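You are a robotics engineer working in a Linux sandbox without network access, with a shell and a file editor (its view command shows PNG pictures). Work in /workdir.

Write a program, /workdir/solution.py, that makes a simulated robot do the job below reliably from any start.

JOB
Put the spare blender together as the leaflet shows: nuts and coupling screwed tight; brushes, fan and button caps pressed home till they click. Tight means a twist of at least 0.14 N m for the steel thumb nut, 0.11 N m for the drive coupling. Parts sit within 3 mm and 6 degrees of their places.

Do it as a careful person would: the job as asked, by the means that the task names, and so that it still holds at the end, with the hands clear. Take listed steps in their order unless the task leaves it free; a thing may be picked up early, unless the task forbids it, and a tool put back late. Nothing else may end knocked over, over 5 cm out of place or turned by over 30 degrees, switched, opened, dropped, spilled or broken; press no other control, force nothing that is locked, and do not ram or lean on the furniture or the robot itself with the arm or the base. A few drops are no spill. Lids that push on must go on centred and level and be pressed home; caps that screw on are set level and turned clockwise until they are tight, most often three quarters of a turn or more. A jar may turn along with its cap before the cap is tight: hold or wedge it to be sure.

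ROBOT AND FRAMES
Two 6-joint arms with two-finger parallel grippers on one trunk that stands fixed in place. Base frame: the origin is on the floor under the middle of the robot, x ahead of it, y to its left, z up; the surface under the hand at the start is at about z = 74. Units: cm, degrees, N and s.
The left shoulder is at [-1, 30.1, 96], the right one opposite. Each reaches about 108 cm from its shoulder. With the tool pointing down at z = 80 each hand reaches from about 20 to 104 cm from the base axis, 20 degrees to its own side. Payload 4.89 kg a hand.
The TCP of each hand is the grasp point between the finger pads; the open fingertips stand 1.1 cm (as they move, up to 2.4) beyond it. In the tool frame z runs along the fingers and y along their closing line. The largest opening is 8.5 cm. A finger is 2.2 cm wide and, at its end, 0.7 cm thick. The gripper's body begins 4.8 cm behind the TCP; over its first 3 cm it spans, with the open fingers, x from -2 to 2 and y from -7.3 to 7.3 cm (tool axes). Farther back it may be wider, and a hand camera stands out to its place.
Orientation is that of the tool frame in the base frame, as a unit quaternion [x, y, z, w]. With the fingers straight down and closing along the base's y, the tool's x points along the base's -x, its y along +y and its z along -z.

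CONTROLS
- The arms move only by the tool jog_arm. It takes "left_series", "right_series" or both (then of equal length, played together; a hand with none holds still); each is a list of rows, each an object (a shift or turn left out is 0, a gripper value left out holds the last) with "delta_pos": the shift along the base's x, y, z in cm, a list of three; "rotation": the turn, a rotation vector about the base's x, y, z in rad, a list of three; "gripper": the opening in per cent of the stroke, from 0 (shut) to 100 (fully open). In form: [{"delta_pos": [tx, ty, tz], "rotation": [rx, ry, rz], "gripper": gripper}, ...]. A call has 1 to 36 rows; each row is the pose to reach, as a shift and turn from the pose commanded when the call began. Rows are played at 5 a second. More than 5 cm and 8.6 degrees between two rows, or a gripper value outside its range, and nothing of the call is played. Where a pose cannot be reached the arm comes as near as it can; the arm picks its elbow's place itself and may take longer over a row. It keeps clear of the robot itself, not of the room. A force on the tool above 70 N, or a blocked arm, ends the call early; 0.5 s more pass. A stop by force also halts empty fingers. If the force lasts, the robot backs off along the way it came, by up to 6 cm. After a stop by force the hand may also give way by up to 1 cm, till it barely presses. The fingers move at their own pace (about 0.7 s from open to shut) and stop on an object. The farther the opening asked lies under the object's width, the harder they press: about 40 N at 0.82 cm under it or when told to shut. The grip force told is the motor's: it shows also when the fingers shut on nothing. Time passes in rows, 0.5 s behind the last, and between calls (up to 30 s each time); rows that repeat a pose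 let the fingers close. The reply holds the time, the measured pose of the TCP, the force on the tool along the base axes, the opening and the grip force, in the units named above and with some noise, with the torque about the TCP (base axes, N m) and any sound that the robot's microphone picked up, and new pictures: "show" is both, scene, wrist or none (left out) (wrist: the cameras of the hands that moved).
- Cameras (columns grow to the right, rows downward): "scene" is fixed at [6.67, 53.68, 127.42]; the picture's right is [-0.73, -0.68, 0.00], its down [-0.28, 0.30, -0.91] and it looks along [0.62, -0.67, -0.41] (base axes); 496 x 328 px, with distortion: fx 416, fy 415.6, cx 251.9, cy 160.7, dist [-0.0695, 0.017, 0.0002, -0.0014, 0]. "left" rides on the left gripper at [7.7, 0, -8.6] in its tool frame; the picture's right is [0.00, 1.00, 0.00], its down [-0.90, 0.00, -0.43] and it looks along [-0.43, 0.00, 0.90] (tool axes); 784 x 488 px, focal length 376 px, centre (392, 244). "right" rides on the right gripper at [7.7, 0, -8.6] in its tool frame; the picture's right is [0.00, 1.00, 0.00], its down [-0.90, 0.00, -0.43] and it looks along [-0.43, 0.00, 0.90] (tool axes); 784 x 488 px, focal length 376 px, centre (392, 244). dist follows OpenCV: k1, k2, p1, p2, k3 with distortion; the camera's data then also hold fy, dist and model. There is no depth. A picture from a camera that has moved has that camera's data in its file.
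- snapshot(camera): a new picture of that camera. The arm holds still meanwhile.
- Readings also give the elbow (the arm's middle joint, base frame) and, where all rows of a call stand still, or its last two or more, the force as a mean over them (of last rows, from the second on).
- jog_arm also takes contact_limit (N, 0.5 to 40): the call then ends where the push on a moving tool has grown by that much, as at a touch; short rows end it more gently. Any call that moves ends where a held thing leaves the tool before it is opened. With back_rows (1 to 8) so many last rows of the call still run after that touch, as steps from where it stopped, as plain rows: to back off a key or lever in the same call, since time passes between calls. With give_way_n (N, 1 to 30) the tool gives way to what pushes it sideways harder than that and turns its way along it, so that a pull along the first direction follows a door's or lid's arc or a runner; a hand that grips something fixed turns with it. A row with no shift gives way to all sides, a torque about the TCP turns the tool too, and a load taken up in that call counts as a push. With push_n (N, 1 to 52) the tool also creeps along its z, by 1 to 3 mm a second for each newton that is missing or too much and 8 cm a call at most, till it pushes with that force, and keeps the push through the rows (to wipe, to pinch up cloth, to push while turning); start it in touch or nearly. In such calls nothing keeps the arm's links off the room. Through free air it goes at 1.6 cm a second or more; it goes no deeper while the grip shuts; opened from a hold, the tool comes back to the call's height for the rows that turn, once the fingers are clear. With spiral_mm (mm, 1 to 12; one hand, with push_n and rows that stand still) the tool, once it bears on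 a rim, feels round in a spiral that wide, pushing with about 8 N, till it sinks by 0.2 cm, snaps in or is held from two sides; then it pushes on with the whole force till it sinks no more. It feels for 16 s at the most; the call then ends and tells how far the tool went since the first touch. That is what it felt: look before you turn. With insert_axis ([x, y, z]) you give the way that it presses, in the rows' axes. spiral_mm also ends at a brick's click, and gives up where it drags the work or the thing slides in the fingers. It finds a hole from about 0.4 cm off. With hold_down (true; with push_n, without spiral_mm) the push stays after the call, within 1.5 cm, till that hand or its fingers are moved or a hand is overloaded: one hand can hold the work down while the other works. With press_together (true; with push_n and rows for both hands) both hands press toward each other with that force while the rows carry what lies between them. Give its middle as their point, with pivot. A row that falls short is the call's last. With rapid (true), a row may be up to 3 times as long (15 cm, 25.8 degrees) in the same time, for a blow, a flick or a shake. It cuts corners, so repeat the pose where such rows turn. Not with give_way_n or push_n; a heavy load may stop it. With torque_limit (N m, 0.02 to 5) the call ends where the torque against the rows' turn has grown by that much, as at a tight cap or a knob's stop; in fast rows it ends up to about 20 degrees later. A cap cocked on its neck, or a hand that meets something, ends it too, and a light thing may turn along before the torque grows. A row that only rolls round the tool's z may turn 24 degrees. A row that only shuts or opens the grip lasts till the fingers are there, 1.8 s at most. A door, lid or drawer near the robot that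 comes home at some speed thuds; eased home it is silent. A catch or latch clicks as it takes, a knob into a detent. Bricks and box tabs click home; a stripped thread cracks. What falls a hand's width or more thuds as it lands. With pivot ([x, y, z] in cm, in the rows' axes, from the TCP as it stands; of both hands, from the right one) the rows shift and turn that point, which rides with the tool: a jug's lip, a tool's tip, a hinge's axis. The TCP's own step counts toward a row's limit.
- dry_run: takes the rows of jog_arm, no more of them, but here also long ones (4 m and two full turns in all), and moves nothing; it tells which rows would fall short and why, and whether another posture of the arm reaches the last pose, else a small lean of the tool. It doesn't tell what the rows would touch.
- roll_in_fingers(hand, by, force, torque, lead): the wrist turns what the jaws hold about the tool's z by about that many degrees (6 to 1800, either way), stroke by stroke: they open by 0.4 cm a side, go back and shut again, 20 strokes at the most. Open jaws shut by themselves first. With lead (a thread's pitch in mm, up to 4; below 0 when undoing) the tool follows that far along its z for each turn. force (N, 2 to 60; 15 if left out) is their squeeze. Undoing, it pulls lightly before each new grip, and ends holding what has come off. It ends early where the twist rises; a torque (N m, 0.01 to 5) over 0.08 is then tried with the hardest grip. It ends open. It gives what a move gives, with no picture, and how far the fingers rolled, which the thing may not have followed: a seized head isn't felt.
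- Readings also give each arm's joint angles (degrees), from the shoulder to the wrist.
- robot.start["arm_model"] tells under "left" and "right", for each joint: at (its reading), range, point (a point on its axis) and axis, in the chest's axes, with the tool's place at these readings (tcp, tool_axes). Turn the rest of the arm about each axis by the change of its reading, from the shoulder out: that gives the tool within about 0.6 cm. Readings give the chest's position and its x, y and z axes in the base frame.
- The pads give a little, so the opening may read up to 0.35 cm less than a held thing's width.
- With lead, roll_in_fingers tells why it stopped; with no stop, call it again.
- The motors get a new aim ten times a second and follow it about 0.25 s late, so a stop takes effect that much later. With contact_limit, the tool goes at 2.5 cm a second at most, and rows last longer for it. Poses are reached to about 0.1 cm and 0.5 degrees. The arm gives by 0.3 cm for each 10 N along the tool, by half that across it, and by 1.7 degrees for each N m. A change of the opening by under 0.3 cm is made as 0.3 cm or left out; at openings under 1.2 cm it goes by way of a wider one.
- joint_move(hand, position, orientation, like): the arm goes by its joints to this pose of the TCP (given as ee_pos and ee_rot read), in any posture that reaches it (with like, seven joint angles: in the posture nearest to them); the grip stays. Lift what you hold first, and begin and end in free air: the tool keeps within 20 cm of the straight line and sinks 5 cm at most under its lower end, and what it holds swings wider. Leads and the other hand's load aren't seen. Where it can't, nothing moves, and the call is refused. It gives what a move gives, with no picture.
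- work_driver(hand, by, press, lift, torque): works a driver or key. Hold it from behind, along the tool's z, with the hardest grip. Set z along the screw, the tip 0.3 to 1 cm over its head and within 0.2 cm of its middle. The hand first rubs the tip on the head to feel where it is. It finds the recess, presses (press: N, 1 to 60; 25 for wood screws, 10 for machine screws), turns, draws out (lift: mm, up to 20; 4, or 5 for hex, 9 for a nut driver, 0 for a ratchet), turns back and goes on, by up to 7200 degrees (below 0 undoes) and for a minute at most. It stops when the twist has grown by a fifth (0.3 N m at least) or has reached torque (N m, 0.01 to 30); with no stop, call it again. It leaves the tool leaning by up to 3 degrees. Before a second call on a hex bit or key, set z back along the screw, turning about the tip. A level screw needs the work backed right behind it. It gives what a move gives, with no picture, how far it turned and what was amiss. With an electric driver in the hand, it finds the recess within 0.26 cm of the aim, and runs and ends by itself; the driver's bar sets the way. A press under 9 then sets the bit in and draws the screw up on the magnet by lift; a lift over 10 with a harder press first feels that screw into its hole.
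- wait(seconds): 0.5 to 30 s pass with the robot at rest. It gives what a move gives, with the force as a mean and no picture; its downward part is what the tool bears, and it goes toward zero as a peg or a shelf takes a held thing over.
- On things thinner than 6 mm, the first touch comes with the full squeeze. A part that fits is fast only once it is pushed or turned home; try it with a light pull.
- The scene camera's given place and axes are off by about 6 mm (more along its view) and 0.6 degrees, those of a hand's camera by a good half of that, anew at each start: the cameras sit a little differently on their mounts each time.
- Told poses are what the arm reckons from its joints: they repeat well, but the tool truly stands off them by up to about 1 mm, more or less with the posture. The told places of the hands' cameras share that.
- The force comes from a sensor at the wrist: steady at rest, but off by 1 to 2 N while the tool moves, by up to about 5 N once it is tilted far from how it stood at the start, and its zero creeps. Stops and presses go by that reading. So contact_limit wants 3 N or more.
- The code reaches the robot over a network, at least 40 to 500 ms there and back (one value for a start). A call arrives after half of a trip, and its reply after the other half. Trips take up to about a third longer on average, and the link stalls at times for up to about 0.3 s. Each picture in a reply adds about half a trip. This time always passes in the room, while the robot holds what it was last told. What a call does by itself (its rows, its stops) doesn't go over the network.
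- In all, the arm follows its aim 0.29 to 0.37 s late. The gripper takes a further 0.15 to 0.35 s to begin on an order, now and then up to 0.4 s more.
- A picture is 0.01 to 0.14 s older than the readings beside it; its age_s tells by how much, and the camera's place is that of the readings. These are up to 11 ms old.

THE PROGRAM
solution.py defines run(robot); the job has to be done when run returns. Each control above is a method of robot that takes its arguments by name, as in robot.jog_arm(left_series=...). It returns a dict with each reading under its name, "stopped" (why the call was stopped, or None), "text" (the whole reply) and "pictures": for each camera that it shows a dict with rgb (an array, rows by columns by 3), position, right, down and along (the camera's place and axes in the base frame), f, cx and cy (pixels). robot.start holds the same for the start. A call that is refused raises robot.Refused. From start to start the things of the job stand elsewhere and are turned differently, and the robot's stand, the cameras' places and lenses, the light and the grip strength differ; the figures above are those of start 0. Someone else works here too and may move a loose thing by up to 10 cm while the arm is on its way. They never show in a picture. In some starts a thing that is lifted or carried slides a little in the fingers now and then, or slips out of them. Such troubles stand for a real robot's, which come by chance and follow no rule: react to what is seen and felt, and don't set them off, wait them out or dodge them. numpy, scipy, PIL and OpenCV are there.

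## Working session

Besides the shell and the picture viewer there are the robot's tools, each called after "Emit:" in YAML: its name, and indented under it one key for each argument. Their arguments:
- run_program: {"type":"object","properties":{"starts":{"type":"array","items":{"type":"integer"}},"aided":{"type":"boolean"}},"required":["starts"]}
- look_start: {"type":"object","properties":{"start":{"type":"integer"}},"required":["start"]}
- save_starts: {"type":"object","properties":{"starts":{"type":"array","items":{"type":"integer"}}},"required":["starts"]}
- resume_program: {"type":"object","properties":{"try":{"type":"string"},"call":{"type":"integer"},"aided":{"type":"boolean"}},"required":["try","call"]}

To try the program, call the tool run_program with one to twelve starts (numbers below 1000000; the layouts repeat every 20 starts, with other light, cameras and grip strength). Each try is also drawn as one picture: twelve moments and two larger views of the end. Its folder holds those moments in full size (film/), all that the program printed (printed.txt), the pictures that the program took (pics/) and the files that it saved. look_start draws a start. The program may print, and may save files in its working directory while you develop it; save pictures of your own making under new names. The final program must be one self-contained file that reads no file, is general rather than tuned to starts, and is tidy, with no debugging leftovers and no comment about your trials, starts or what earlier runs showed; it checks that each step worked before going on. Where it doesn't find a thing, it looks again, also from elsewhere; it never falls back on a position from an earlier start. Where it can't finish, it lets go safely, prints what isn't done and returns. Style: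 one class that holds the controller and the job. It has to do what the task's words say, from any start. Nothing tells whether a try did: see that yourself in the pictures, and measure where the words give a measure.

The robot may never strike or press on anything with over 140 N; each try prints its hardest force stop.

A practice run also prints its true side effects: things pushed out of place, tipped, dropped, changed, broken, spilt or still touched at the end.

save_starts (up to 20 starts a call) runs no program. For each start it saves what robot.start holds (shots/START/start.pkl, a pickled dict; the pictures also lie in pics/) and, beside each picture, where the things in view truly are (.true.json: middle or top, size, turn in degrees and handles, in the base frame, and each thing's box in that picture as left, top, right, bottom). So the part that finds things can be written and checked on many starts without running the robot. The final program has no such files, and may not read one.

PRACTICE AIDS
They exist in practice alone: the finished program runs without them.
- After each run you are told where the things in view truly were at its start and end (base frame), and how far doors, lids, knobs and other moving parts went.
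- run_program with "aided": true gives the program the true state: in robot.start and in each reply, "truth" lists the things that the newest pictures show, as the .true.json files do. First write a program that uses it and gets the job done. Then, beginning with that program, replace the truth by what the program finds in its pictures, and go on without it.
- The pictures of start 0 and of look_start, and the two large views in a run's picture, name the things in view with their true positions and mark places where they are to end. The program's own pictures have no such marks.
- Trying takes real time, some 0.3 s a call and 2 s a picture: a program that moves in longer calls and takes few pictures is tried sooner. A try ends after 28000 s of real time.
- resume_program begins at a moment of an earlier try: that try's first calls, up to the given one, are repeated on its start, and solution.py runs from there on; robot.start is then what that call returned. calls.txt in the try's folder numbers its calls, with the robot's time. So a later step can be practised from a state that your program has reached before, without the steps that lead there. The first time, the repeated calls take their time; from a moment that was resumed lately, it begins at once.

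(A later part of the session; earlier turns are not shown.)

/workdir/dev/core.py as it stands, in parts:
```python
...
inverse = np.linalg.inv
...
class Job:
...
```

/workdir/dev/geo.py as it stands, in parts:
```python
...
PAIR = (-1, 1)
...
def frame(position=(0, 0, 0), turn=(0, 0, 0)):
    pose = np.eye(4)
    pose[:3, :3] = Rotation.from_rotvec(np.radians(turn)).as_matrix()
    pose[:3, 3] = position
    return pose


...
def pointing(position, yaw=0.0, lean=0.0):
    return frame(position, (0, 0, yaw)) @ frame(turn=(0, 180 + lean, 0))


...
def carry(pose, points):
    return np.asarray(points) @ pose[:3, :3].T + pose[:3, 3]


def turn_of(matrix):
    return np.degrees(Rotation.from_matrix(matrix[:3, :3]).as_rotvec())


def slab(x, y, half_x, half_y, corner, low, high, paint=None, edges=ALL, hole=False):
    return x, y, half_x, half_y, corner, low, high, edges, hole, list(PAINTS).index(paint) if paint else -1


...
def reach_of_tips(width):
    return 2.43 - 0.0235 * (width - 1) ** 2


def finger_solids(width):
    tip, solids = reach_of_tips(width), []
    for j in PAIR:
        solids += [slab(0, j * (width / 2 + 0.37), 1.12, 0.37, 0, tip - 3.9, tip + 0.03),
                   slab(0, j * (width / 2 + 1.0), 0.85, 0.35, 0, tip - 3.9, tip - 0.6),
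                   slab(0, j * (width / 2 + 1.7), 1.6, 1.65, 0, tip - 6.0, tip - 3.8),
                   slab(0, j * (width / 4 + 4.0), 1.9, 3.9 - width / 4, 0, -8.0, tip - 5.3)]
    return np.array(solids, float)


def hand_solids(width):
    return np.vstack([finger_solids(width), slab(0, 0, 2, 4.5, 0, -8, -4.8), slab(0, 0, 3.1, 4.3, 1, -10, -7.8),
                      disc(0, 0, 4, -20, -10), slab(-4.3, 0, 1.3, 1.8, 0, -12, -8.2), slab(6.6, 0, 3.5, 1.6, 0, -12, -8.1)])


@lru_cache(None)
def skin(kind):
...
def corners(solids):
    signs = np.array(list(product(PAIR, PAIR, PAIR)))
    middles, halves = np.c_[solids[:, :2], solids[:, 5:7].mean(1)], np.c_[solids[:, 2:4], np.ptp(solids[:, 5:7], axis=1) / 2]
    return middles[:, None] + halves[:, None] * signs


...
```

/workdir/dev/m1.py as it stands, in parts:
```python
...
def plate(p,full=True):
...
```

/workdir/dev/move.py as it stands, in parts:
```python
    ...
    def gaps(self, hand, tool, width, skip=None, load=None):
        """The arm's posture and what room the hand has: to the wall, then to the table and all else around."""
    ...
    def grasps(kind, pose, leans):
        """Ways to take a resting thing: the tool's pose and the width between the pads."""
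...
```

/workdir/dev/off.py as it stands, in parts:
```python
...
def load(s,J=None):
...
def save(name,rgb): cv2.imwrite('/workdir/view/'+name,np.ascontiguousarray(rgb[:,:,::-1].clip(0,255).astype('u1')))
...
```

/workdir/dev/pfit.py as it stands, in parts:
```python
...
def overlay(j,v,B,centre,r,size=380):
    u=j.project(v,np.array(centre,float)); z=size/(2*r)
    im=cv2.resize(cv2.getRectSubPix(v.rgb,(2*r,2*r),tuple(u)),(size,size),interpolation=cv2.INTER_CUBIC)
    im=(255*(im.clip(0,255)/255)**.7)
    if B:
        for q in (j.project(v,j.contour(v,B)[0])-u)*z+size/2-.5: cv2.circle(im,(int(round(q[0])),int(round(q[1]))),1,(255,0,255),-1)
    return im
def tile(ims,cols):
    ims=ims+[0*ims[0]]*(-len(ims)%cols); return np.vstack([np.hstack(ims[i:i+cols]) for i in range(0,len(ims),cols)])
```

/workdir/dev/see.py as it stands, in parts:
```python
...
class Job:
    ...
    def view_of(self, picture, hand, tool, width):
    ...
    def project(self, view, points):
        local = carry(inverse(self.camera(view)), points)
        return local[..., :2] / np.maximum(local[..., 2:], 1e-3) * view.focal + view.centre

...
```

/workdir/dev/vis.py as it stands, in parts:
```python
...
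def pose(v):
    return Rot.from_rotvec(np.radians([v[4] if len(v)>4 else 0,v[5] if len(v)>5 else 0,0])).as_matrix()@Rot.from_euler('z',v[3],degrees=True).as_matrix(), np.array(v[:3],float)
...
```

```bash
cd /workdir && cat dev/move.py dev/off.py dev/pfit.py dev/tail0.py dev/e1.py dev/e2.py dev/mont.py; cat /tmp/a.py
```

```text
    # ---- moving ----

    def call(self, name, **arguments):
        try:
            reply = getattr(self.robot, name)(**arguments)
        except self.robot.Refused as refusal:
            raise RuntimeError(f'a move was refused: {refusal}')
        self.state.update(reply)
        return reply

    def tool(self, hand):
        pose = frame(self.state[hand + '_ee_pos'])
        pose[:3, :3] = Rotation.from_quat(self.state[hand + '_ee_rot']).as_matrix()
        return pose

    def width(self, hand):
        return self.state[hand + '_width']

    def look(self, hand):
        picture = self.call('snapshot', camera=hand)['pictures'][hand]
        return self.view_of(picture, hand, self.tool(hand), self.width(hand))

    def jog(self, hand, shifts, turns=None, opening=None, **options):
        rows = [{'delta_pos': [float(value) for value in shift]} for shift in shifts]
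        for row, turn in zip(rows, turns or ()):
            row['rotation'] = np.radians(turn).tolist()
        if opening is not None:
            rows[0]['gripper'] = float(np.clip(opening / 0.085, 0, 100))
        return self.call('jog_arm', **{hand + '_series': rows}, **options)

    def follow(self, hand, path, opening=None, **options):
        for first in range(0, len(path), 36):
            start, poses = self.tool(hand), path[first:first + 36]
            reply = self.jog(hand, [pose[:3, 3] - start[:3, 3] for pose in poses],
                             [turn_of(pose[:3, :3] @ start[:3, :3].T) for pose in poses], opening, **options)
            if reply['stopped']:
                raise RuntimeError(f'the {hand} hand was stopped on its way')
        if norm(self.tool(hand)[:3, 3] - path[-1][:3, 3]) > 1:
            raise RuntimeError(f'the {hand} hand fell short')

    def glide(self, hand, goal, opening=None, step=4.0, **options):
        self.follow(hand, route(hand, self.tool(hand), goal, step) + [goal], opening, **options)

    def nudge(self, hand, shift, step=1.0, **options):
        """A straight move from the commanded pose; tells why it was stopped, if it was."""
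        count = int(np.clip(np.ceil(norm(shift) / step), 1, 36))
        return self.jog(hand, np.outer(np.arange(1, count + 1) / count, shift), **options)['stopped']

    def settle(self, hand, goal):
        for gain in (0.6, 0.5, 0.5):
            tool = self.tool(hand)
            shift, turn = goal[:3, 3] - tool[:3, 3], turn_of(goal[:3, :3] @ tool[:3, :3].T)
            if norm(shift[:2]) < 0.025 and abs(shift[2]) < 0.06 and norm(turn) < 0.35:
                break
            self.jog(hand, [gain * shift] * 2, [gain * turn] * 2)

    def grip(self, hand, opening):
        self.jog(hand, np.zeros((3, 3)), opening=opening)

    def gaps(self, hand, tool, width, skip=None, load=None):
        """The arm's posture and what room the hand has: to the wall, then to the table and all else around."""
        arm = posture(hand, tool)
        if not arm:
            return None, np.zeros(2)
        solids = hand_solids(width)
        outer = carry(tool, corners(solids).reshape(-1, 3))
        if load:
            outer = np.vstack([outer, carry(tool @ load.hold, skin(load.thing.kind))])
        x, y, z, radius = np.vstack([np.c_[outer, np.zeros(len(outer))], arm.balls + (0, 0, 0, 1)]).T
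        beside = np.abs(y - self.middle) - 22
        gaps = [(y - radius - self.wall).min(), (z - radius).min() - TABLE,
                (np.max([0.88 * (self.leaflet - x) + 0.47 * (z - TABLE), beside, z - TABLE - 27], axis=0) - radius).min(),
                max((np.maximum(self.border + 1 - y, z - TABLE - 8) - radius).min(), 0.3)]
        for thing in self.things:
            if thing is skip or thing.lost or norm(thing.pose[:2, 3] - tool[:2, 3]) > 36:
                continue
            points = carry(thing.pose, skin(thing.kind))
            local = carry(inverse(tool), points)
            near = (np.abs(local - (2.2, 0, -8)) < (10, 10, 13)).all(1)
            gaps.append(distance(solids, local[near]).min(initial=9))
            if tool[2, 2] > -0.9:
                gaps.append((norm(points[::3, None] - arm.balls[:, :3], axis=2) - arm.balls[:, 3]).min() - 0.5)
            if load:
                local, shape = carry(inverse(load.hold), local), SHAPES[load.thing.kind]
                middle, _, size = bounds(shape)
                gaps.append(distance(shape[shape[:, 8] == 0], local[norm(local - middle, axis=1) < size + 2]).min(initial=9))
        return arm, np.array(gaps)

    def strain(self, hand, tool, width, skip=None):
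        """How awkward a pose of the hand is; infinite where it is out of reach or touches anything."""
        if tool[2, 2] > -0.45:
            return np.inf
        arm, gaps = self.gaps(hand, tool, width, skip)
        if not arm or not 14 < arm.bend < 150 or abs(arm.skew) > 60 or gaps[0] < 0.5 or gaps.min() < 0.08:
            return np.inf
        return (10 * np.exp(-gaps[2:] / 0.4).sum() + 3 * np.exp(-gaps[0] / 3) + 2 * np.exp(-arm.bend / 25)
                + 0.4 * (arm.roll / 180) ** 4 + 4 * (1 + tool[2, 2]) + 3 * (hand == 'left'))

    def travel(self, hand, goal, opening=None):
        """Takes the hand to the goal over all that stands in the way, with what it carries kept low."""
        start, width = self.tool(hand), max(self.width(hand), opening or 0)
        load = self.load if self.load and self.load.hand == hand else None
        path, heights = [start] + route(hand, start, goal, 3.2), []
        for pose in path:
            lift = 0 if load else max(0, TABLE + 14 - pose[2, 3])
            while lift < 25 and self.gaps(hand, raised(pose, lift), width, load and load.thing, load)[1][1:].min() < 1.3:
                lift += 1
            heights.append(pose[2, 3] + lift)
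        apart = np.abs(np.subtract.outer(np.arange(len(path)), np.arange(len(path))))
        heights = (np.array(heights) - 2.5 * (apart - 1).clip(0)).max(1)
        over = [raised(pose, height - pose[2, 3]) for pose, height in zip(path, heights)]
        self.follow(hand, between(start, over[0], 3.0) + over, opening)
        if heights[-1] > goal[2, 3] + 0.2:
            self.glide(hand, goal, contact_limit=None if load is None and goal[2, 3] > TABLE + 14 else 9)

    def park(self, hand):
        goal = pointing((42, 45, 108) if hand == 'left' else (42, self.wall + 25, 108))
        if norm(self.tool(hand)[:3, 3] - goal[:3, 3]) > 2:
            self.travel(hand, goal)

    # ---- planning ----

    @staticmethod
    def grasps(kind, pose, leans):
        """Ways to take a resting thing: the tool's pose and the width between the pads."""
        spec, (middle, across, _) = KINDS[kind], bounds(SHAPES[kind])
        height, found = 2 * middle[2], []
        if abs(pose[2, 2]) > 0.7:
            standing = pose if pose[2, 2] > 0 else pose @ frame((0, 0, height), (180, 0, 0))
            for (x, y, way), lean in product(spec.holds, leans):
                for yaw in range(0, 360, 12) if way is None else (way, way + 180):
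                    aside = frame((np.sign(lean) * (across - 1.7), 0, 0)) if pose[2, 2] < 0 else np.eye(4)
                    found.append((standing @ frame((x, y, spec.low), (0, 0, yaw)) @ aside
                                  @ pinch((0, 0, 0), 0, lean, spec.width), spec.width))
        else:
            heading = np.degrees(np.arctan2(pose[1, 2], pose[0, 2]))
            for lean, half in product(leans, (0, 180)):
                neck = max(1.7, height - 0.43) if abs(lean) > 40 else max(height - 0.7, height / 2)
                found.append((pinch(carry(pose, (0, 0, neck)) - (0, 0, across - 0.13), heading + half, lean, spec.width), spec.width))
                if abs(lean) < 40:
                    found.append((pinch(carry(pose, middle) - (0, 0, across - 0.15), heading + half + 90, lean, height), height))
        return found

    def best_goal(self, hand, thing, hold, width, goals, cache=None):
        """Among poses for a held thing the one that suits the hand best, with its strain."""
        cache, best = {} if cache is None else cache, (np.inf, None)
        for goal in goals:
            tool = goal @ inverse(hold)
            key = hand, (np.round(tool, 1) + 0.0).tobytes()
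            if key not in cache:
                cache[key] = self.strain(hand, tool, max(width + 0.7, 1.4), thing)
            if cache[key] < best[0]:
                best = cache[key], goal
        return best

    def plan(self, thing, pose, goals, leans, hands):
        """The best way to take a thing from a pose to one of the goals; None if there is none."""
        picks = []
        for hand, (tool, width) in product(hands, self.grasps(thing.kind, pose, leans)):
            hold = inverse(tool) @ pose
            if (goals[0] @ inverse(hold))[2, 2] < -0.45:
                lever = norm(carry(hold, bounds(SHAPES[thing.kind])[0])[:2])
                picks.append((self.strain(hand, tool, width + 1.4, thing) + 0.3 * lever, hand, hold, width))
        best, cache = None, {}
        for strain, hand, hold, width in sorted(picks, key=lambda pick: pick[0]):
            if strain >= (best.strain if best else np.inf):
                break
            more, goal = self.best_goal(hand, thing, hold, width, goals, cache)
            if strain + more < (best.strain if best else np.inf):
                best = Record(strain=strain + more, hand=hand, thing=thing, hold=hold, width=width, goals=goals, goal=goal)
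        return best
import pickle,sys,time,os
open('/tmp/all_%d.py'%os.getpid(),'w').write(''.join(open('/workdir/dev/'+f).read() for f in open('/workdir/dev/ORDER').read().split()))
exec(compile(open('/tmp/all_%d.py'%os.getpid()).read(),'/tmp/all_%d.py'%os.getpid(),'exec'))
np.set_printoptions(precision=2, suppress=True, linewidth=200)
def load(s,J=None):
    j=(J or Job)(Record(start={})); vs=[]; truth={}
    for d in pickle.load(open(f'/workdir/data/sv_{s}.pkl','rb')):
        p=dict(d['pic']); p['rgb']=cv2.imdecode(p['rgb'],1)
        vs.append(j.view_of(p,d['hand'],d['tool'],d['width']))
        for t in d['truth'] or []:
            truth[(t['name'],round(t['centre'][0]),round(t['centre'][1]))]=t
    for h in HANDS:
        sh=np.vstack([v.shade[::4,::4][v.clear[::4,::4]>0] for v in vs if v.hand==h])
        j.wood[h]=np.median(sh[(sh[:,2]>0.2)&(sh[:,1]>0.08)],0)
    return j,vs,list(truth.values())
def save(name,rgb): cv2.imwrite('/workdir/view/'+name,np.ascontiguousarray(rgb[:,:,::-1].clip(0,255).astype('u1')))
NAMES={'rubber mount':'mount','blender motor':'motor','circuit board':'board','capacitor':'capacitor','blender housing':'housing','blender deck':'deck','shaft seal':'seal','carbon brush':'brush','cooling fan':'fan','steel thumb nut':'nut','drive coupling':'coupling',**{c+' button cap':c for c in BUTTONS}}
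exec(open('/workdir/dev/pfit.py').read())
I4=np.eye(4)
def old(j,name):
    d=pickle.load(open(f'/workdir/runs/005_start2/{name}.pkl','rb')); p=d['pic']
    cam=frame(p['position']); cam[:3,:3]=np.c_[p['right'],p['down'],p['along']]
    m=frame((7.7,0,-8.6)); m[:3,:3]=np.c_[[0,1,0],[-.9,0,-.43],[-.43,0,.9]]
    return j.view_of(p,'right',cam@inverse(m),8.5)
from scipy.optimize import minimize
def pfit(j,views,model,par,free,blurs=(2,1),step=.1):
    par=dict(par); free=free.split()
    for b in blurs:
        F=[cv2.GaussianBlur(v.edges,(0,0),b) for v in views]
        def f(x):
            p=par|dict(zip(free,x)); B=model(p); m=[]
            for v,fl in zip(views,F):
                P,W=j.contour(v,B,spacing=3); m.append(j.edge_match(v,P,W,fl))
            return -np.hstack(m).mean()
        x0=np.array([par[k] for k in free],float); d=np.diag([step*(10 if k in('a','u','v') else 1)*b/2 for k in free])
        r=minimize(f,x0,method='Nelder-Mead',options=dict(initial_simplex=np.vstack([x0,x0+d]),maxfev=60*len(free),xatol=.004,fatol=1e-4,adaptive=True))
        par|=dict(zip(free,r.x))
    print({k:round(float(par[k]),3) for k in free},round(r.fun,3)); return par
def overlay(j,v,B,centre,r,size=380):
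    u=j.project(v,np.array(centre,float)); z=size/(2*r)
    im=cv2.resize(cv2.getRectSubPix(v.rgb,(2*r,2*r),tuple(u)),(size,size),interpolation=cv2.INTER_CUBIC)
    im=(255*(im.clip(0,255)/255)**.7)
    if B:
        for q in (j.project(v,j.contour(v,B)[0])-u)*z+size/2-.5: cv2.circle(im,(int(round(q[0])),int(round(q[1]))),1,(255,0,255),-1)
    return im
def tile(ims,cols):
    ims=ims+[0*ims[0]]*(-len(ims)%cols); return np.vstack([np.hstack(ims[i:i+cols]) for i in range(0,len(ims),cols)])

import pickle, time
np.set_printoptions(precision=2, suppress=True, linewidth=200)
FLAT=(1,1,0.02,0.05,0.05,10); I4=np.eye(4)
class Dev(Job):
    n=0
    def call(s,name,**a):
        s.n+=1
        r=super().call(name,**a)
        base={'time','chest'}
        extra=[l for l in r['text'].split('\n') if not l.startswith(('time:','left_','right_','chest','taken','stops so far','left joints','right joints'))]
        if extra or r['stopped']: print('   #%d'%s.n,name,' | '.join(extra)[:400])
        return r
    def show(s,name,view,bodies,zoom=2):
        im=cv2.resize(view.rgb[:,:,::-1].clip(0,255).astype('u1'),None,fx=zoom,fy=zoom,interpolation=cv2.INTER_CUBIC)
        if bodies:
            p,w=s.contour(view,bodies)
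            for u in np.round((s.project(view,p)+.5)*zoom-.5).astype(int): cv2.circle(im,(int(u[0]),int(u[1])),1,(0,255,0),-1)
        cv2.imwrite(name+'.jpg',im,[1,92])
    def F(s,h): return np.array(s.state[h+'_wrist_force'])
    def rep(s,h,tag,ref=None):
        p=s.tool(h)[:3,3]-(0 if ref is None else ref[:3,3])
        print(tag,'#%d'%s.n,'t',s.state['time'],'p',p,'F',s.F(h),'T',s.state[h+'_torque'],'w',s.width(h),'g',s.state[h+'_grip_force'])
    def calib(s,h,guess):
        views=[]; P=[(SHAPES['plate'],I4)]
        for yaw,lean in ((-80,0),(0,-20),(0,15),(80,0),(80,-20)):
            s.glide(h,pointing(guess[:3,3],yaw,lean)@frame((0,0,-18)),8.5,rest=1)
            views.append(s.look(h))
            if len(views)==1:
                guess=s.sweep(views[0],P,guess,3); guess=s.fit(views,P,guess,(1,1,.3,.05,.05,5)).pose
        r=s.fit(views,P,guess,(1,1,.5,.05,.05,5),spans=(12,8,6,4,3,2,1.5),calibrate=True)
        print('calib',r.pose[:3,3],turn_of(r.pose),r.change,r.match,r.spread*10)
        return r.pose
    def settle(s,h,goal,tol=0.02):
        for k in range(3):
            if norm(s.tool(h)[:3,3]-goal[:3,3])<tol: break
            s.play(h,[goal]*2)
    def see(s,h,kind,pose,doubt=FLAT,radius=1.,name=None,screens=()):
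        v=s.look(h); B=[(SHAPES[kind],I4)]
        if radius: pose=s.sweep(v,B,pose,radius,screens=screens)
        r=s.fit([v],B,pose,doubt,screens,axes=np.eye(3))
        print('see',kind,r.pose[:3,3],turn_of(r.pose),'match %.2f n %d'%(r.match,r.count))
        if name: s.show(name,v,[(SHAPES[kind],r.pose)])
        return r.pose,v
    def held(s,h,kind,hold,v,name=None):
        T=s.tool(h)
        r=s.fit([v],[(SHAPES[kind],I4)],T@hold,(.2,.1,.2,1,3,1),axes=T[:3,:3])
        print('held',kind,r.change,'spread',r.spread,'match %.2f n %d'%(r.match,r.count))
        if name: s.show(name,v,[(SHAPES[kind],r.pose)])
        return inverse(T)@r.pose
    def over(s,h,goal,opening=None,z=92):
        T=s.tool(h)
        if T[2,3]<z-1: s.glide(h,raised(T,z-T[2,3]))
        s.glide(h,raised(goal,z-goal[2,3]),opening)
    def pick(s,h,kind,pose,grasp,size,squeeze=1.,name=None,up=5,gap=1.6,doubt=FLAT):
        """grasp: tool pose in world relative to the part's position (as function)"""
        s.over(h,grasp(pose),size+gap); s.glide(h,raised(grasp(pose),up),rest=1)
        pose,v=s.see(h,kind,pose,doubt,name=name)
        G=grasp(pose); s.glide(h,raised(G,1.5)); s.glide(h,G,step=.5,contact_limit=8); s.settle(h,G,.04); s.rep(h,'at grasp',G)
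        s.grip(h,max(size-squeeze,0)); s.rep(h,'gripped',G)
        hold=inverse(s.tool(h))@pose
        s.glide(h,raised(G,1.5),step=.5); s.rep(h,'lifted',G)
        return hold
def axial(low,size,yaw=0,lean=0):
    return lambda pose: pointing(pose[:3,3]+(0,0,low),yaw,lean)@frame((0,0,-reach_of_tips(size)))
def run(robot):
    j=Dev(robot); h='right'
    j.glide('left',pointing((42,45,110)))
    j.glide(h,pointing((50,-25,100)))
    plate=j.calib(h,frame((59,-17,75.5)))
    G=pointing((45,-12,90))
    j.glide(h,G); j.rep(h,'a',G)
    for k in range(3): j.play(h,[G]); j.rep(h,'corr',G); print(turn_of(j.tool(h)@inverse(G)))
    for k in range(3): j.call('jog_arm',right_series=[{}]); j.rep(h,'null',G)
    for k in range(5): j.call('jog_arm',right_series=[{'delta_pos':[0,0,-.5]},{'delta_pos':[0,0,-1]}]); j.rep(h,'down',G); print(turn_of(j.tool(h)@inverse(G)))
    for k in range(3): j.call('wait',seconds=2); j.rep(h,'wait',G)
    for i,(p,st,yaw,err) in enumerate((((50,-3.9),STUDS[0],-55,0),((51.6,9.9),STUDS[1],55,0.08),((55.6,12),STUDS[2],0,0.16),((77.1,-3.1),STUDS[3],0,0.3))):
        hold=j.pick(h,'mount',frame((*p,74)),axial(.3,1.6,90 if i in(1,2) else 0),1.6,.3,name=f'm{i}')
        part=plate@frame((*st,0)); G=pointing(part[:3,3],yaw)@frame(-hold[:3,3])
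        j.over(h,G); j.glide(h,raised(G,7),rest=1)
        plate,v=j.see(h,'plate',plate,radius=0,name=f'p{i}'); hold=j.held(h,'mount',hold,v,f'h{i}')
        part=plate@frame((*st,0)); G=shifted(pointing(part[:3,3],yaw)@frame(-hold[:3,3]),(err,0,0))
        j.glide(h,raised(G,3.1)); j.settle(h,raised(G,3.1)); j.rep(h,'above',G)
        r=j.glide(h,raised(G,-.2),step=.2,contact_limit=6); j.rep(h,'down',G)
        if j.tool(h)[2,3]-G[2,3]>.2:
            r=j.play(h,[j.tool(h)]*3,push_n=12,spiral_mm=4); j.rep(h,'spiral',G)
        j.grip(h,2.6); j.rep(h,'open',G); j.glide(h,raised(G,6),rest=1)
        j.see(h,'mount',part,(.1,.1,.3,1,1,1),0,f'v{i}')
    hold=j.pick(h,'motor',frame((53.8,-32.2,74)),lambda p:p@pointing((0,0,5.9),90),5.0,1,name='mo',up=8,gap=2)
    part=plate@frame((2.2,0,1.4)); G=part@inverse(hold)
    j.over(h,G,z=96); j.glide(h,raised(G,5),rest=1)
    plate,v=j.see(h,'plate',plate,radius=0,name='p5',screens=[(SHAPES['motor'],j.tool(h)@hold)]); hold=j.held(h,'motor',hold,v,'h5')
    part=plate@frame((2.2,0,1.4)); G=part@inverse(hold)
    j.glide(h,raised(G,1.8)); j.settle(h,raised(G,1.8)); j.rep(h,'above',G)
    r=j.glide(h,raised(G,-.2),step=.2,contact_limit=12); j.rep(h,'down',G)
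    if j.tool(h)[2,3]-G[2,3]>.2:
        r=j.play(h,[j.tool(h)]*3,push_n=12,spiral_mm=4); j.rep(h,'spiral',G)
    j.grip(h,6.5); j.glide(h,raised(G,9),rest=1)
    j.see(h,'motor',part,(.1,.1,.3,1,1,1),0,'v5')
    pickle.dump((j.mount_error,plate,j.n),open('/workdir/dev/s2_a.pkl','wb'))
def run(robot):
    import os
    j=Dev(robot); out=[]; truth={}
    def keep(r,h):
        p=r['pictures'][h]
        out.append(dict(pic={k:(cv2.imencode('.png',v)[1] if k=='rgb' else v) for k,v in p.items()},hand=h,tool=j.tool(h),width=j.width(h),truth=r.get('truth')))
    keep(robot.start,'left'); keep(robot.start,'right')
    for x in (43,57,71,84):
        j.glide('left',pointing((x,12,101)),rest=1); keep(j.call('snapshot',camera='left'),'left')
    j.glide('left',pointing((42,45,110)))
    for y,xs in ((-35,(84,71,57,43)),(-12,(43,57,71,81))):
        for x in xs:
            j.glide('right',pointing((x,y,101)),rest=1); keep(j.call('snapshot',camera='right'),'right')
    pickle.dump(out,open('/workdir/data/sv_%s.pkl'%os.getcwd().split('start')[-1],'wb'))
    print(os.getcwd())
import sys,cv2,numpy as np
# usage: mont.py out cols scale [crop x0,y0,x1,y1|-] files...
out,cols,sc,crop=sys.argv[1],int(sys.argv[2]),float(sys.argv[3]),sys.argv[4]
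ims=[]
for f in sys.argv[5:]:
    im=cv2.imread(f)
    if crop!='-':
        x0,y0,x1,y1=map(int,crop.split(',')); im=im[y0:y1,x0:x1]
    im=cv2.resize(im,None,fx=sc,fy=sc,interpolation=cv2.INTER_CUBIC if sc>1 else cv2.INTER_AREA)
    cv2.putText(im,f.split('/')[-1][:-4],(3,14),0,0.5,(0,255,255),1)
    ims.append(im)
h=max(i.shape[0] for i in ims); w=max(i.shape[1] for i in ims)
ims=[np.pad(i,((0,h-i.shape[0]),(0,w-i.shape[1]),(0,0))) for i in ims]
while len(ims)%cols: ims.append(np.zeros_like(ims[0]))
cv2.imwrite(out,np.vstack([np.hstack(ims[i:i+cols]) for i in range(0,len(ims),cols)]))
exec(open('/workdir/dev/off.py').read())
SEQ=[('mount',(x,y,1.53),.8) for x,y in STUDS]+[('motor',(2.2,0,2.93),0),('brush',(2.2,3.35,5.21),0.1),('brush',(2.2,-3.35,5.21),0.1),('fan',(2.2,0,8.6),0),('capacitor',(-5.7,-4.5,1.63),0),('board',(-5.5,1.6,1.63),0),('housing',(0,0,1.53),0),('deck',(0,0,10.73),0)]+[('nut',(x,y,11.28),0) for x,y in RODS]+[('seal',(2.2,0,11.28),0),('coupling',(2.2,0,12.2),0)]+[(c,(*BUTTONS[c],11.35),0) for c in('green','red','blue','yellow')]
for s in map(int,sys.argv[1:]):
    j=Job(Record(start={})); j.things,j.wall,j.leaflet,j.front,j.border=pickle.load(open(f'/workdir/data/th_{s}.pkl','rb'))
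    j.plate=[t for t in j.things if t.kind=='plate'][0]; j.middle=j.plate.pose[1,3]; t0=time.time()
    print('\nS',s,end=' ')
    for k,at,drop in SEQ:
        seat=j.plate.pose@frame(at); per=KINDS[k].period or 12
        goals=[raised(seat,drop)@spin(a) for a in range(0,360,per)]
        ps=[(j.plan(t,t.pose,goals,(-45,45,-55,55) if k=='brush' else (0,),['right']),t) for t in j.things if t.kind==k and t.seat is None]
        p,t=min(ps,key=lambda q:q[0].strain if q[0] else 1e9)
        if p is None or p.strain>4: print(k,'%.0f'%(p.strain if p else np.inf),'(%d,%d)'%tuple(t.pose[:2,3]-j.plate.pose[:2,3]),end='; ')
        t.pose=seat; t.seat=1
    print('t%d'%(time.time()-t0),end='')
```

View /workdir/start0/pics/000_scene.png

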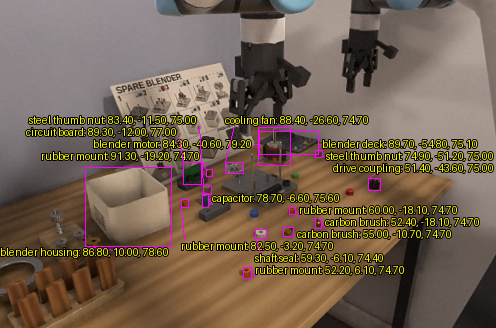

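View /workdir/start0/pics/000_left.png

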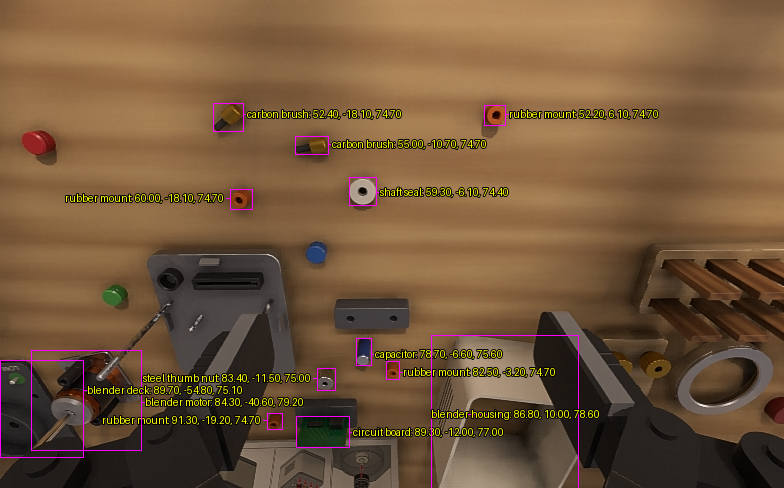

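```bash
cd /workdir && cat > /tmp/b.py <<'E'
exec(open('/workdir/dev/off.py').read())
s=2
j=Job(Record(start={})); j.things,j.wall,j.leaflet,j.front,j.border=pickle.load(open(f'/workdir/data/th_{s}.pkl','rb'))
j.plate=[t for t in j.things if t.kind=='plate'][0]; j.middle=j.plate.pose[1,3]
for t in j.things: print(t.kind,t.pose[:3,3]-j.plate.pose[:3,3],turn_of(t.pose))
print(j.plate.pose[:3,3],j.wall,j.leaflet,j.front,j.border)
b=[t for t in j.things if t.kind=='board'][0]
for tool,w in j.grasps('board',b.pose,(0,)):
    arm,g=j.gaps('right',tool,w+1.4,b); print(tool[:3,3],arm and arm.bend,g)
m=[t for t in j.things if t.kind=='motor'][0]; m.pose=j.plate.pose@frame((2.2,0,2.93))
for tool,w in j.grasps('board',b.pose,(0,)):
    hold=inverse(tool)@b.pose
    T=j.plate.pose@frame((-5.5,1.6,1.63))@inverse(hold)
    arm,g=j.gaps('right',T,1.4,b); print(T[:3,3],arm and arm.bend,g)
E
python3 /tmp/b.py; ls view | head -80; ls runs
```

```text
deck [ 14.1  -27.21  -0.  ] [  0.05  -0.02 165.24]
plate [0. 0. 0.] [ 0.01  0.1  -0.13]
housing [12.21 25.46  0.02] [ 0.02  0.12 87.82]
motor [ -5.25 -15.25   0.04] [-0.02  0.03  0.69]
block [-0.42 16.41  0.07] [-0.    0.   -0.22]
board [15.31  7.33  0.3 ] [ 0.11 -6.46 11.82]
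holder [15.06  7.37  0.06] [-0.    0.   11.72]
fan [16.99 -6.8   0.06] [-0. -0. -0.]
coupling [-15.34  -4.57   0.06] [-0.  0.  0.]
seal [-17.28  15.4    0.06] [ 0. -0. -0.]
green [-16.35 -34.14   0.07] [-0. -0. -0.]
blue [-12.64   7.92   0.07] [ 0. -0. -0.]
yellow [-13.96 -21.17   0.07] [-0. -0.  0.]
red [-14.36 -14.09   0.05] [ 0. -0. -0.]
mount [-3.47 28.67  0.07] [0. 0. 0.]
mount [-7.46 26.69  0.06] [ 0.  0. -0.]
mount [-9.22 13.03  0.08] [-0. -0.  0.]
mount [17.89 13.8   0.07] [-0. -0. -0.]
nut [-14.49 -25.44   0.07] [ 0.  0. -0.]
nut [  2.45 -14.76   0.06] [ 0. -0. -0.]
capacitor [ 7.9  10.76  0.08] [-0.01 -0.    0.  ]
brush [-7.67 19.84  0.75] [ 85.12  57.46 -85.12]
brush [-8.37 30.9   0.75] [-55.15  77.21  55.15]
[ 58.77 -17.42  73.92] -58.5 83.25 28.0 25.167226384213357
[ 73.41 -10.16  80.19] 83.08087840545262 [18.87  3.57  6.52 30.59  9.    5.32  9.    9.    9.    2.12  9.    9.    9.    9.    9.    9.    9.    9.    9.    4.83  9.    9.  ]
[ 73.41 -10.16  80.19] 83.08087840545262 [18.87  3.57  6.52 26.23  9.    5.32  4.84  9.    9.    2.12  9.    9.    9.    9.    9.    9.    9.    9.    9.    4.83  9.    9.  ]
[ 53.28 -15.81  81.57] 115.78356444427891 [15.3   5.11 24.32 36.37  9.    1.61  9.   -0.48  9.    9.    9.    9.    9.    9.    9.    9.    9.    9.    9.    9.    9.    9.    9.    9.    9.  ]
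[ 53.28 -15.81  81.57] 115.78356444427891 [15.3   5.11 24.32 31.87  9.    1.61  9.   -0.48  9.    9.    9.    9.    9.    9.    9.    9.    9.    9.    9.    9.    9.    9.    9.    9.    9.  ]
a.jpg
a.png
b.png
scenes.png
002_start1
003_start1
004_start1
005_start2
006_start2
007_start2
008_start0
008_start1
008_start2
008_start3
008_start4
008_start5
008_start6
008_start7
008_start8
008_start9
009_start10
009_start11
009_start12
009_start13
009_start14
009_start15
009_start16
009_start17
009_start18
009_start19
```

```bash
cd /workdir && ls runs/007_start2 runs/007_start2/film | head -50; head -5 runs/007_start2/calls.txt | cut -c1-200; wc -l runs/007_start2/calls.txt; tail -40 runs/007_start2/printed.txt | cut -c1-250; cat dev/g1.py
```

```text
runs/007_start2:
calls.txt
film
film.png
h0.jpg
h1.jpg
h2.jpg
h3.jpg
h5.jpg
m0.jpg
m1.jpg
m2.jpg
m3.jpg
mo.jpg
p0.jpg
p1.jpg
p2.jpg
p3.jpg
p5.jpg
pics
printed.txt
solution.py
v0.jpg
v1.jpg
v2.jpg
v3.jpg
v5.jpg

runs/007_start2/film:
00_0s.png
01_18s.png
02_28s.png
03_45s.png
04_64s.png
05_84s.png
06_101s.png
07_121s.png
08_144s.png
09_169s.png
10_188s.png
11_226s.png
1 3.4 s jog_arm
2 5.7 s jog_arm
3 8.8 s jog_arm
4 8.8 s snapshot
5 12.5 s jog_arm
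145 runs/007_start2/calls.txt
   #116 jog_arm stops so far: 12, the hardest at 87 N
   #117 jog_arm stops so far: 12, the hardest at 87 N
   #118 jog_arm stops so far: 12, the hardest at 87 N
above #118 t 173.0 p [0.01 0.03 3.15] F [ 0.2  0.  -1.2] T [0.0, 0.02, 0.0] w 1.32 g 0.1
   #119 jog_arm stops so far: 12, the hardest at 87 N
down #119 t 177.1 p [-0.02 -0.03 -0.18] F [ 0.5  0.5 -0.1] T [-0.06, 0.06, 0.01] w 1.32 g 0.1
   #120 jog_arm stops so far: 12, the hardest at 87 N
open #120 t 178.8 p [-0.02 -0.03 -0.18] F [ 0.6 -0.2  0.3] T [0.03, 0.08, 0.0] w 2.64 g 0.1
   #121 jog_arm stops so far: 12, the hardest at 87 N
see mount [ 63.87 -14.31  75.53] [ 0.01  0.01 -1.2 ] match 0.02 n 58
   #123 jog_arm stops so far: 12, the hardest at 87 N
   #124 jog_arm stops so far: 12, the hardest at 87 N
   #125 jog_arm stops so far: 12, the hardest at 87 N
see motor [ 53.77 -32.23  74.01] [-0.    0.01  0.61] match 0.74 n 432
   #127 jog_arm stops so far: 12, the hardest at 87 N
   #128 jog_arm stops so far: 12, the hardest at 87 N
   #129 jog_arm stops so far: 12, the hardest at 87 N
   #130 jog_arm stops so far: 12, the hardest at 87 N
   #131 jog_arm stops so far: 12, the hardest at 87 N
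at grasp #131 t 191.7 p [-0.06 -0.    0.07] F [ 1.2  0.6 -0.3] T [-0.07, 0.16, 0.0] w 7.03 g 0.1
   #132 jog_arm stops so far: 12, the hardest at 87 N
gripped #132 t 194.2 p [-0.08  0.02  0.15] F [-2.1  0.1  3.5] T [0.04, -0.02, 0.01] w 4.88 g 40.4
   #133 jog_arm stops so far: 12, the hardest at 87 N
lifted #133 t 195.5 p [-0.01 -0.06  1.34] F [ 0.3  0.2 -5.6] T [-0.02, 0.05, 0.0] w 4.88 g 40.9
   #134 jog_arm stops so far: 12, the hardest at 87 N
   #135 jog_arm stops so far: 12, the hardest at 87 N
   #136 jog_arm stops so far: 12, the hardest at 87 N
see plate [ 58.91 -17.04  75.54] [ 0.02  0.01 -0.06] match 0.36 n 370
held motor [-0.    0.08  0.02  0.27  0.02 -0.13] spread [0.01 0.01 0.02 0.09 0.18 0.16] match 0.70 n 499
   #138 jog_arm stops so far: 12, the hardest at 87 N
   #139 jog_arm stops so far: 12, the hardest at 87 N
   #140 jog_arm stops so far: 12, the hardest at 87 N
above #140 t 203.3 p [ 0.02 -0.    1.8 ] F [ 0.5  0.5 -4.7] T [-0.07, 0.04, 0.0] w 4.88 g 39.8
   #141 jog_arm stops so far: 12, the hardest at 87 N | stopped in row 7 (right hand): the force on the tool changed by as much as was asked; the commanded pose now lies on the row's line, as far along as the tool got
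down #141 t 205.3 p [0.01 0.01 1.27] F [ 0.5  0.8 -2.8] T [-0.04, -0.01, 0.01] w 4.88 g 39.9
   #142 jog_arm the right tool went since the first touch: [-0.21, -0.04, 0.0] | stops so far: 12, the hardest at 87 N
spiral #142 t 222.6 p [-0.23 -0.05  1.27] F [1.2 1.8 1.1] T [-0.11, 0.06, 0.0] w 4.88 g 40.0
   #143 jog_arm stops so far: 12, the hardest at 87 N
   #144 jog_arm stops so far: 12, the hardest at 87 N
see motor [ 61.09 -16.89  76.81] [0.71 0.34 0.21] match 0.34 n 416
from m4 import *
R='runs/006_start2/'
ims=[]
for i in (0,1,3,4,5):
    v=View(R+f'g{i}.pkl','l'); cam=v.cam(np.array([cal[f'l{k}'] for k in range(7)]))
    S=30
    xs=np.arange(-11,11,1/S); zs=np.arange(-20,4,1/S)
    X,Z=np.meshgrid(xs,zs); P=np.stack([45+X,np.full_like(X,-15),100-Z],-1)
    uv=project(P.reshape(-1,3),cam).reshape(*X.shape,2).astype('f4')
    im=cv2.remap(v.rgb[:,:,::-1],uv[...,0],uv[...,1],cv2.INTER_CUBIC); im=(255*(im/255.)**0.8).astype('u1')
    for k in range(-10,11,2): cv2.line(im,(int((k+11)*S),0),(int((k+11)*S),720),(0,0,255) if k==0 else (0,200,0),1); cv2.putText(im,str(k),(int((k+11)*S),715),0,.4,(255,0,0))
    for k in range(-20,4,2): cv2.line(im,(0,int((k+20)*S)),(660,int((k+20)*S)),(0,0,255) if k==0 else (0,200,0),1); cv2.putText(im,str(k),(0,int((k+20)*S)),0,.4,(255,0,0))
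    ims.append(im)
ims.append(cv2.imread(R+'f3.png')[:,62:722])
tile(ims,3,'view/a.png')
v=View(R+'after.pkl','r'); p=pickle.load(open('dev/par2.pkl','rb'))
sc=lambda p,v:[(plate(p)[:-3],*pose([p['x'],p['y'],p['z'],p['a']]))]
p,s=coarse(p,sc,[v],3,0.1); fit(p,['x','y','z','a'],sc,[v])
```

```bash
cd /workdir && python3 - <<'E'
s=open('dev/geo.py').read()
a=s.index('def finger_solids'); b=s.index('def hand_solids')
s=s[:a]+'''def finger_solids(width):
    tip, swing = reach_of_tips(width), np.arccos((width / 2 - 0.57) / 5.75) - 1.0
    knuckle = np.array([3.06 + 3.17 * np.cos(swing), 3.17 * np.sin(swing) - 8.35])
    link = np.linspace((width / 2 + 2.55, tip - 5.1), knuckle, 4)
    solids = []
    for j in PAIR:
        solids += [slab(0, j * (width / 2 + 0.37), 1.12, 0.37, 0, tip - 3.9, tip + 0.03),
                   slab(0, j * (width / 2 + 1.0), 0.85, 0.35, 0, tip - 3.9, tip - 0.6),
                   slab(0, j * (width / 2 + 1.7), 1.6, 1.65, 0, tip - 6.0, tip - 3.8),
                   slab(0, j * (width / 4 + 1.2), 2.0, 0.9 + width / 4 * 0.5, 0, -8.0, tip - 4.0)]
        for (near, low), (far, high) in zip(link, link[1:]):
            solids.append(slab(0, j * (max(near, far) - 0.6), 1.6, 1.4, 0, high - 0.8, low))
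    return np.array(solids, float)


'''+s[b:]
open('dev/geo.py','w').write(s)
E
ls runs/006_start2/*.pkl; cat > /tmp/c.py <<'E'
exec(open('/workdir/dev/off.py').read())
ims=[]
for i,w in ((0,None),(1,None),(3,None),(4,None),(5,None)):
    d=pickle.load(open(f'/workdir/runs/006_start2/g{i}.pkl','rb'))
    print(d.keys(),{k:v for k,v in d.items() if k!='pic'})
E
python3 /tmp/c.py | cut -c1-900; sed -n 1,60p runs/006_start2/solution.py | grep -n "g{" 
```

```text
runs/006_start2/after.pkl
runs/006_start2/f1.pkl
runs/006_start2/f2.pkl
runs/006_start2/f3.pkl
runs/006_start2/f4.pkl
runs/006_start2/g0.pkl
runs/006_start2/g1.pkl
runs/006_start2/g2.pkl
runs/006_start2/g3.pkl
runs/006_start2/g4.pkl
runs/006_start2/g5.pkl
runs/006_start2/g6.pkl
dict_keys(['pic', 'truth', 'pos', 'rot']) {'truth': None, 'pos': [45.04, 5.92, 111.26], 'rot': [0.598, 0.598, -0.379, 0.377]}
dict_keys(['pic', 'truth', 'pos', 'rot']) {'truth': None, 'pos': [45.04, 5.92, 111.26], 'rot': [0.598, 0.598, -0.379, 0.377]}
dict_keys(['pic', 'truth', 'pos', 'rot']) {'truth': None, 'pos': [45.04, 5.92, 111.26], 'rot': [0.598, 0.598, -0.379, 0.377]}
dict_keys(['pic', 'truth', 'pos', 'rot']) {'truth': None, 'pos': [45.04, 5.92, 111.26], 'rot': [0.598, 0.598, -0.379, 0.377]}
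dict_keys(['pic', 'truth', 'pos', 'rot']) {'truth': None, 'pos': [45.04, 5.92, 111.26], 'rot': [0.598, 0.598, -0.379, 0.377]}
48:        x.snap('left',f'g{i}')
```

```bash
cd /workdir && sed -n 36,52p runs/006_start2/solution.py
```

```text
        return s.go(h,p,R,hold=2)
import os
def run(robot):
    x=X(robot)
    print(os.getcwd(), os.path.exists('/workdir/NOTES.md'))
    x.go('left',[45,30,105],DOWN)
    x.go('right',[45,-15,100],rz(0)*DOWN)
    x.go('left',[45,30,110],rz(-90)*DOWN)
    x.cam_to('left',[45,17,108],90,-90)
    for i,(yaw,w) in enumerate(((0,8.5),(90,8.5),(90,4),(90,2),(90,0),(0,0),(180-15,0))):
        x.go('right',[45,-15,100],rz(yaw)*DOWN,grip=w,hold=6)
        print(i,x.st['right_ee_pos'],x.st['right_ee_rot'],x.st['right_width'],x.st['right_grip_force'])
        x.snap('left',f'g{i}')
        if yaw==90: x.snap('right',f'f{i}')
    x.go('left',[45,30,110],rz(-90)*DOWN)
    x.go('right',[45,-15,100],rz(90)*DOWN); x.go('right',[42,-12,90],DOWN)
    for w in (8.5,6,4,2,0):
```

```bash
cd /workdir && cat > /tmp/c.py <<'E'
exec(open('/workdir/dev/off.py').read())
ims=[]
j=Job(Record(start={}))
for i,w,yaw in ((1,8.5,90),(2,4,90),(4,0,90)):
    d=pickle.load(open(f'/workdir/runs/006_start2/g{i}.pkl','rb'))
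    T=frame(d['pos']); T[:3,:3]=Rotation.from_quat(d['rot']).as_matrix()
    v=j.view_of(d['pic'],'left',T,8.5)
    R=pointing((45,-15,100),yaw)
    S=hand_solids(w); im=overlay(j,v,[],carry(R,(0,0,-7)),135,520)
    u=j.project(v,carry(R,(0,0,-7)))
    for c in j.project(v,carry(R,corners(S))):
        cv2.polylines(im,[cv2.convexHull(((c-u)*520/270+260).astype('i4'))],True,(0,255,0),1)
    ims.append(im)
save('a.png',tile(ims,3))
E
python3 /tmp/c.py
```

```text
(no output)
```

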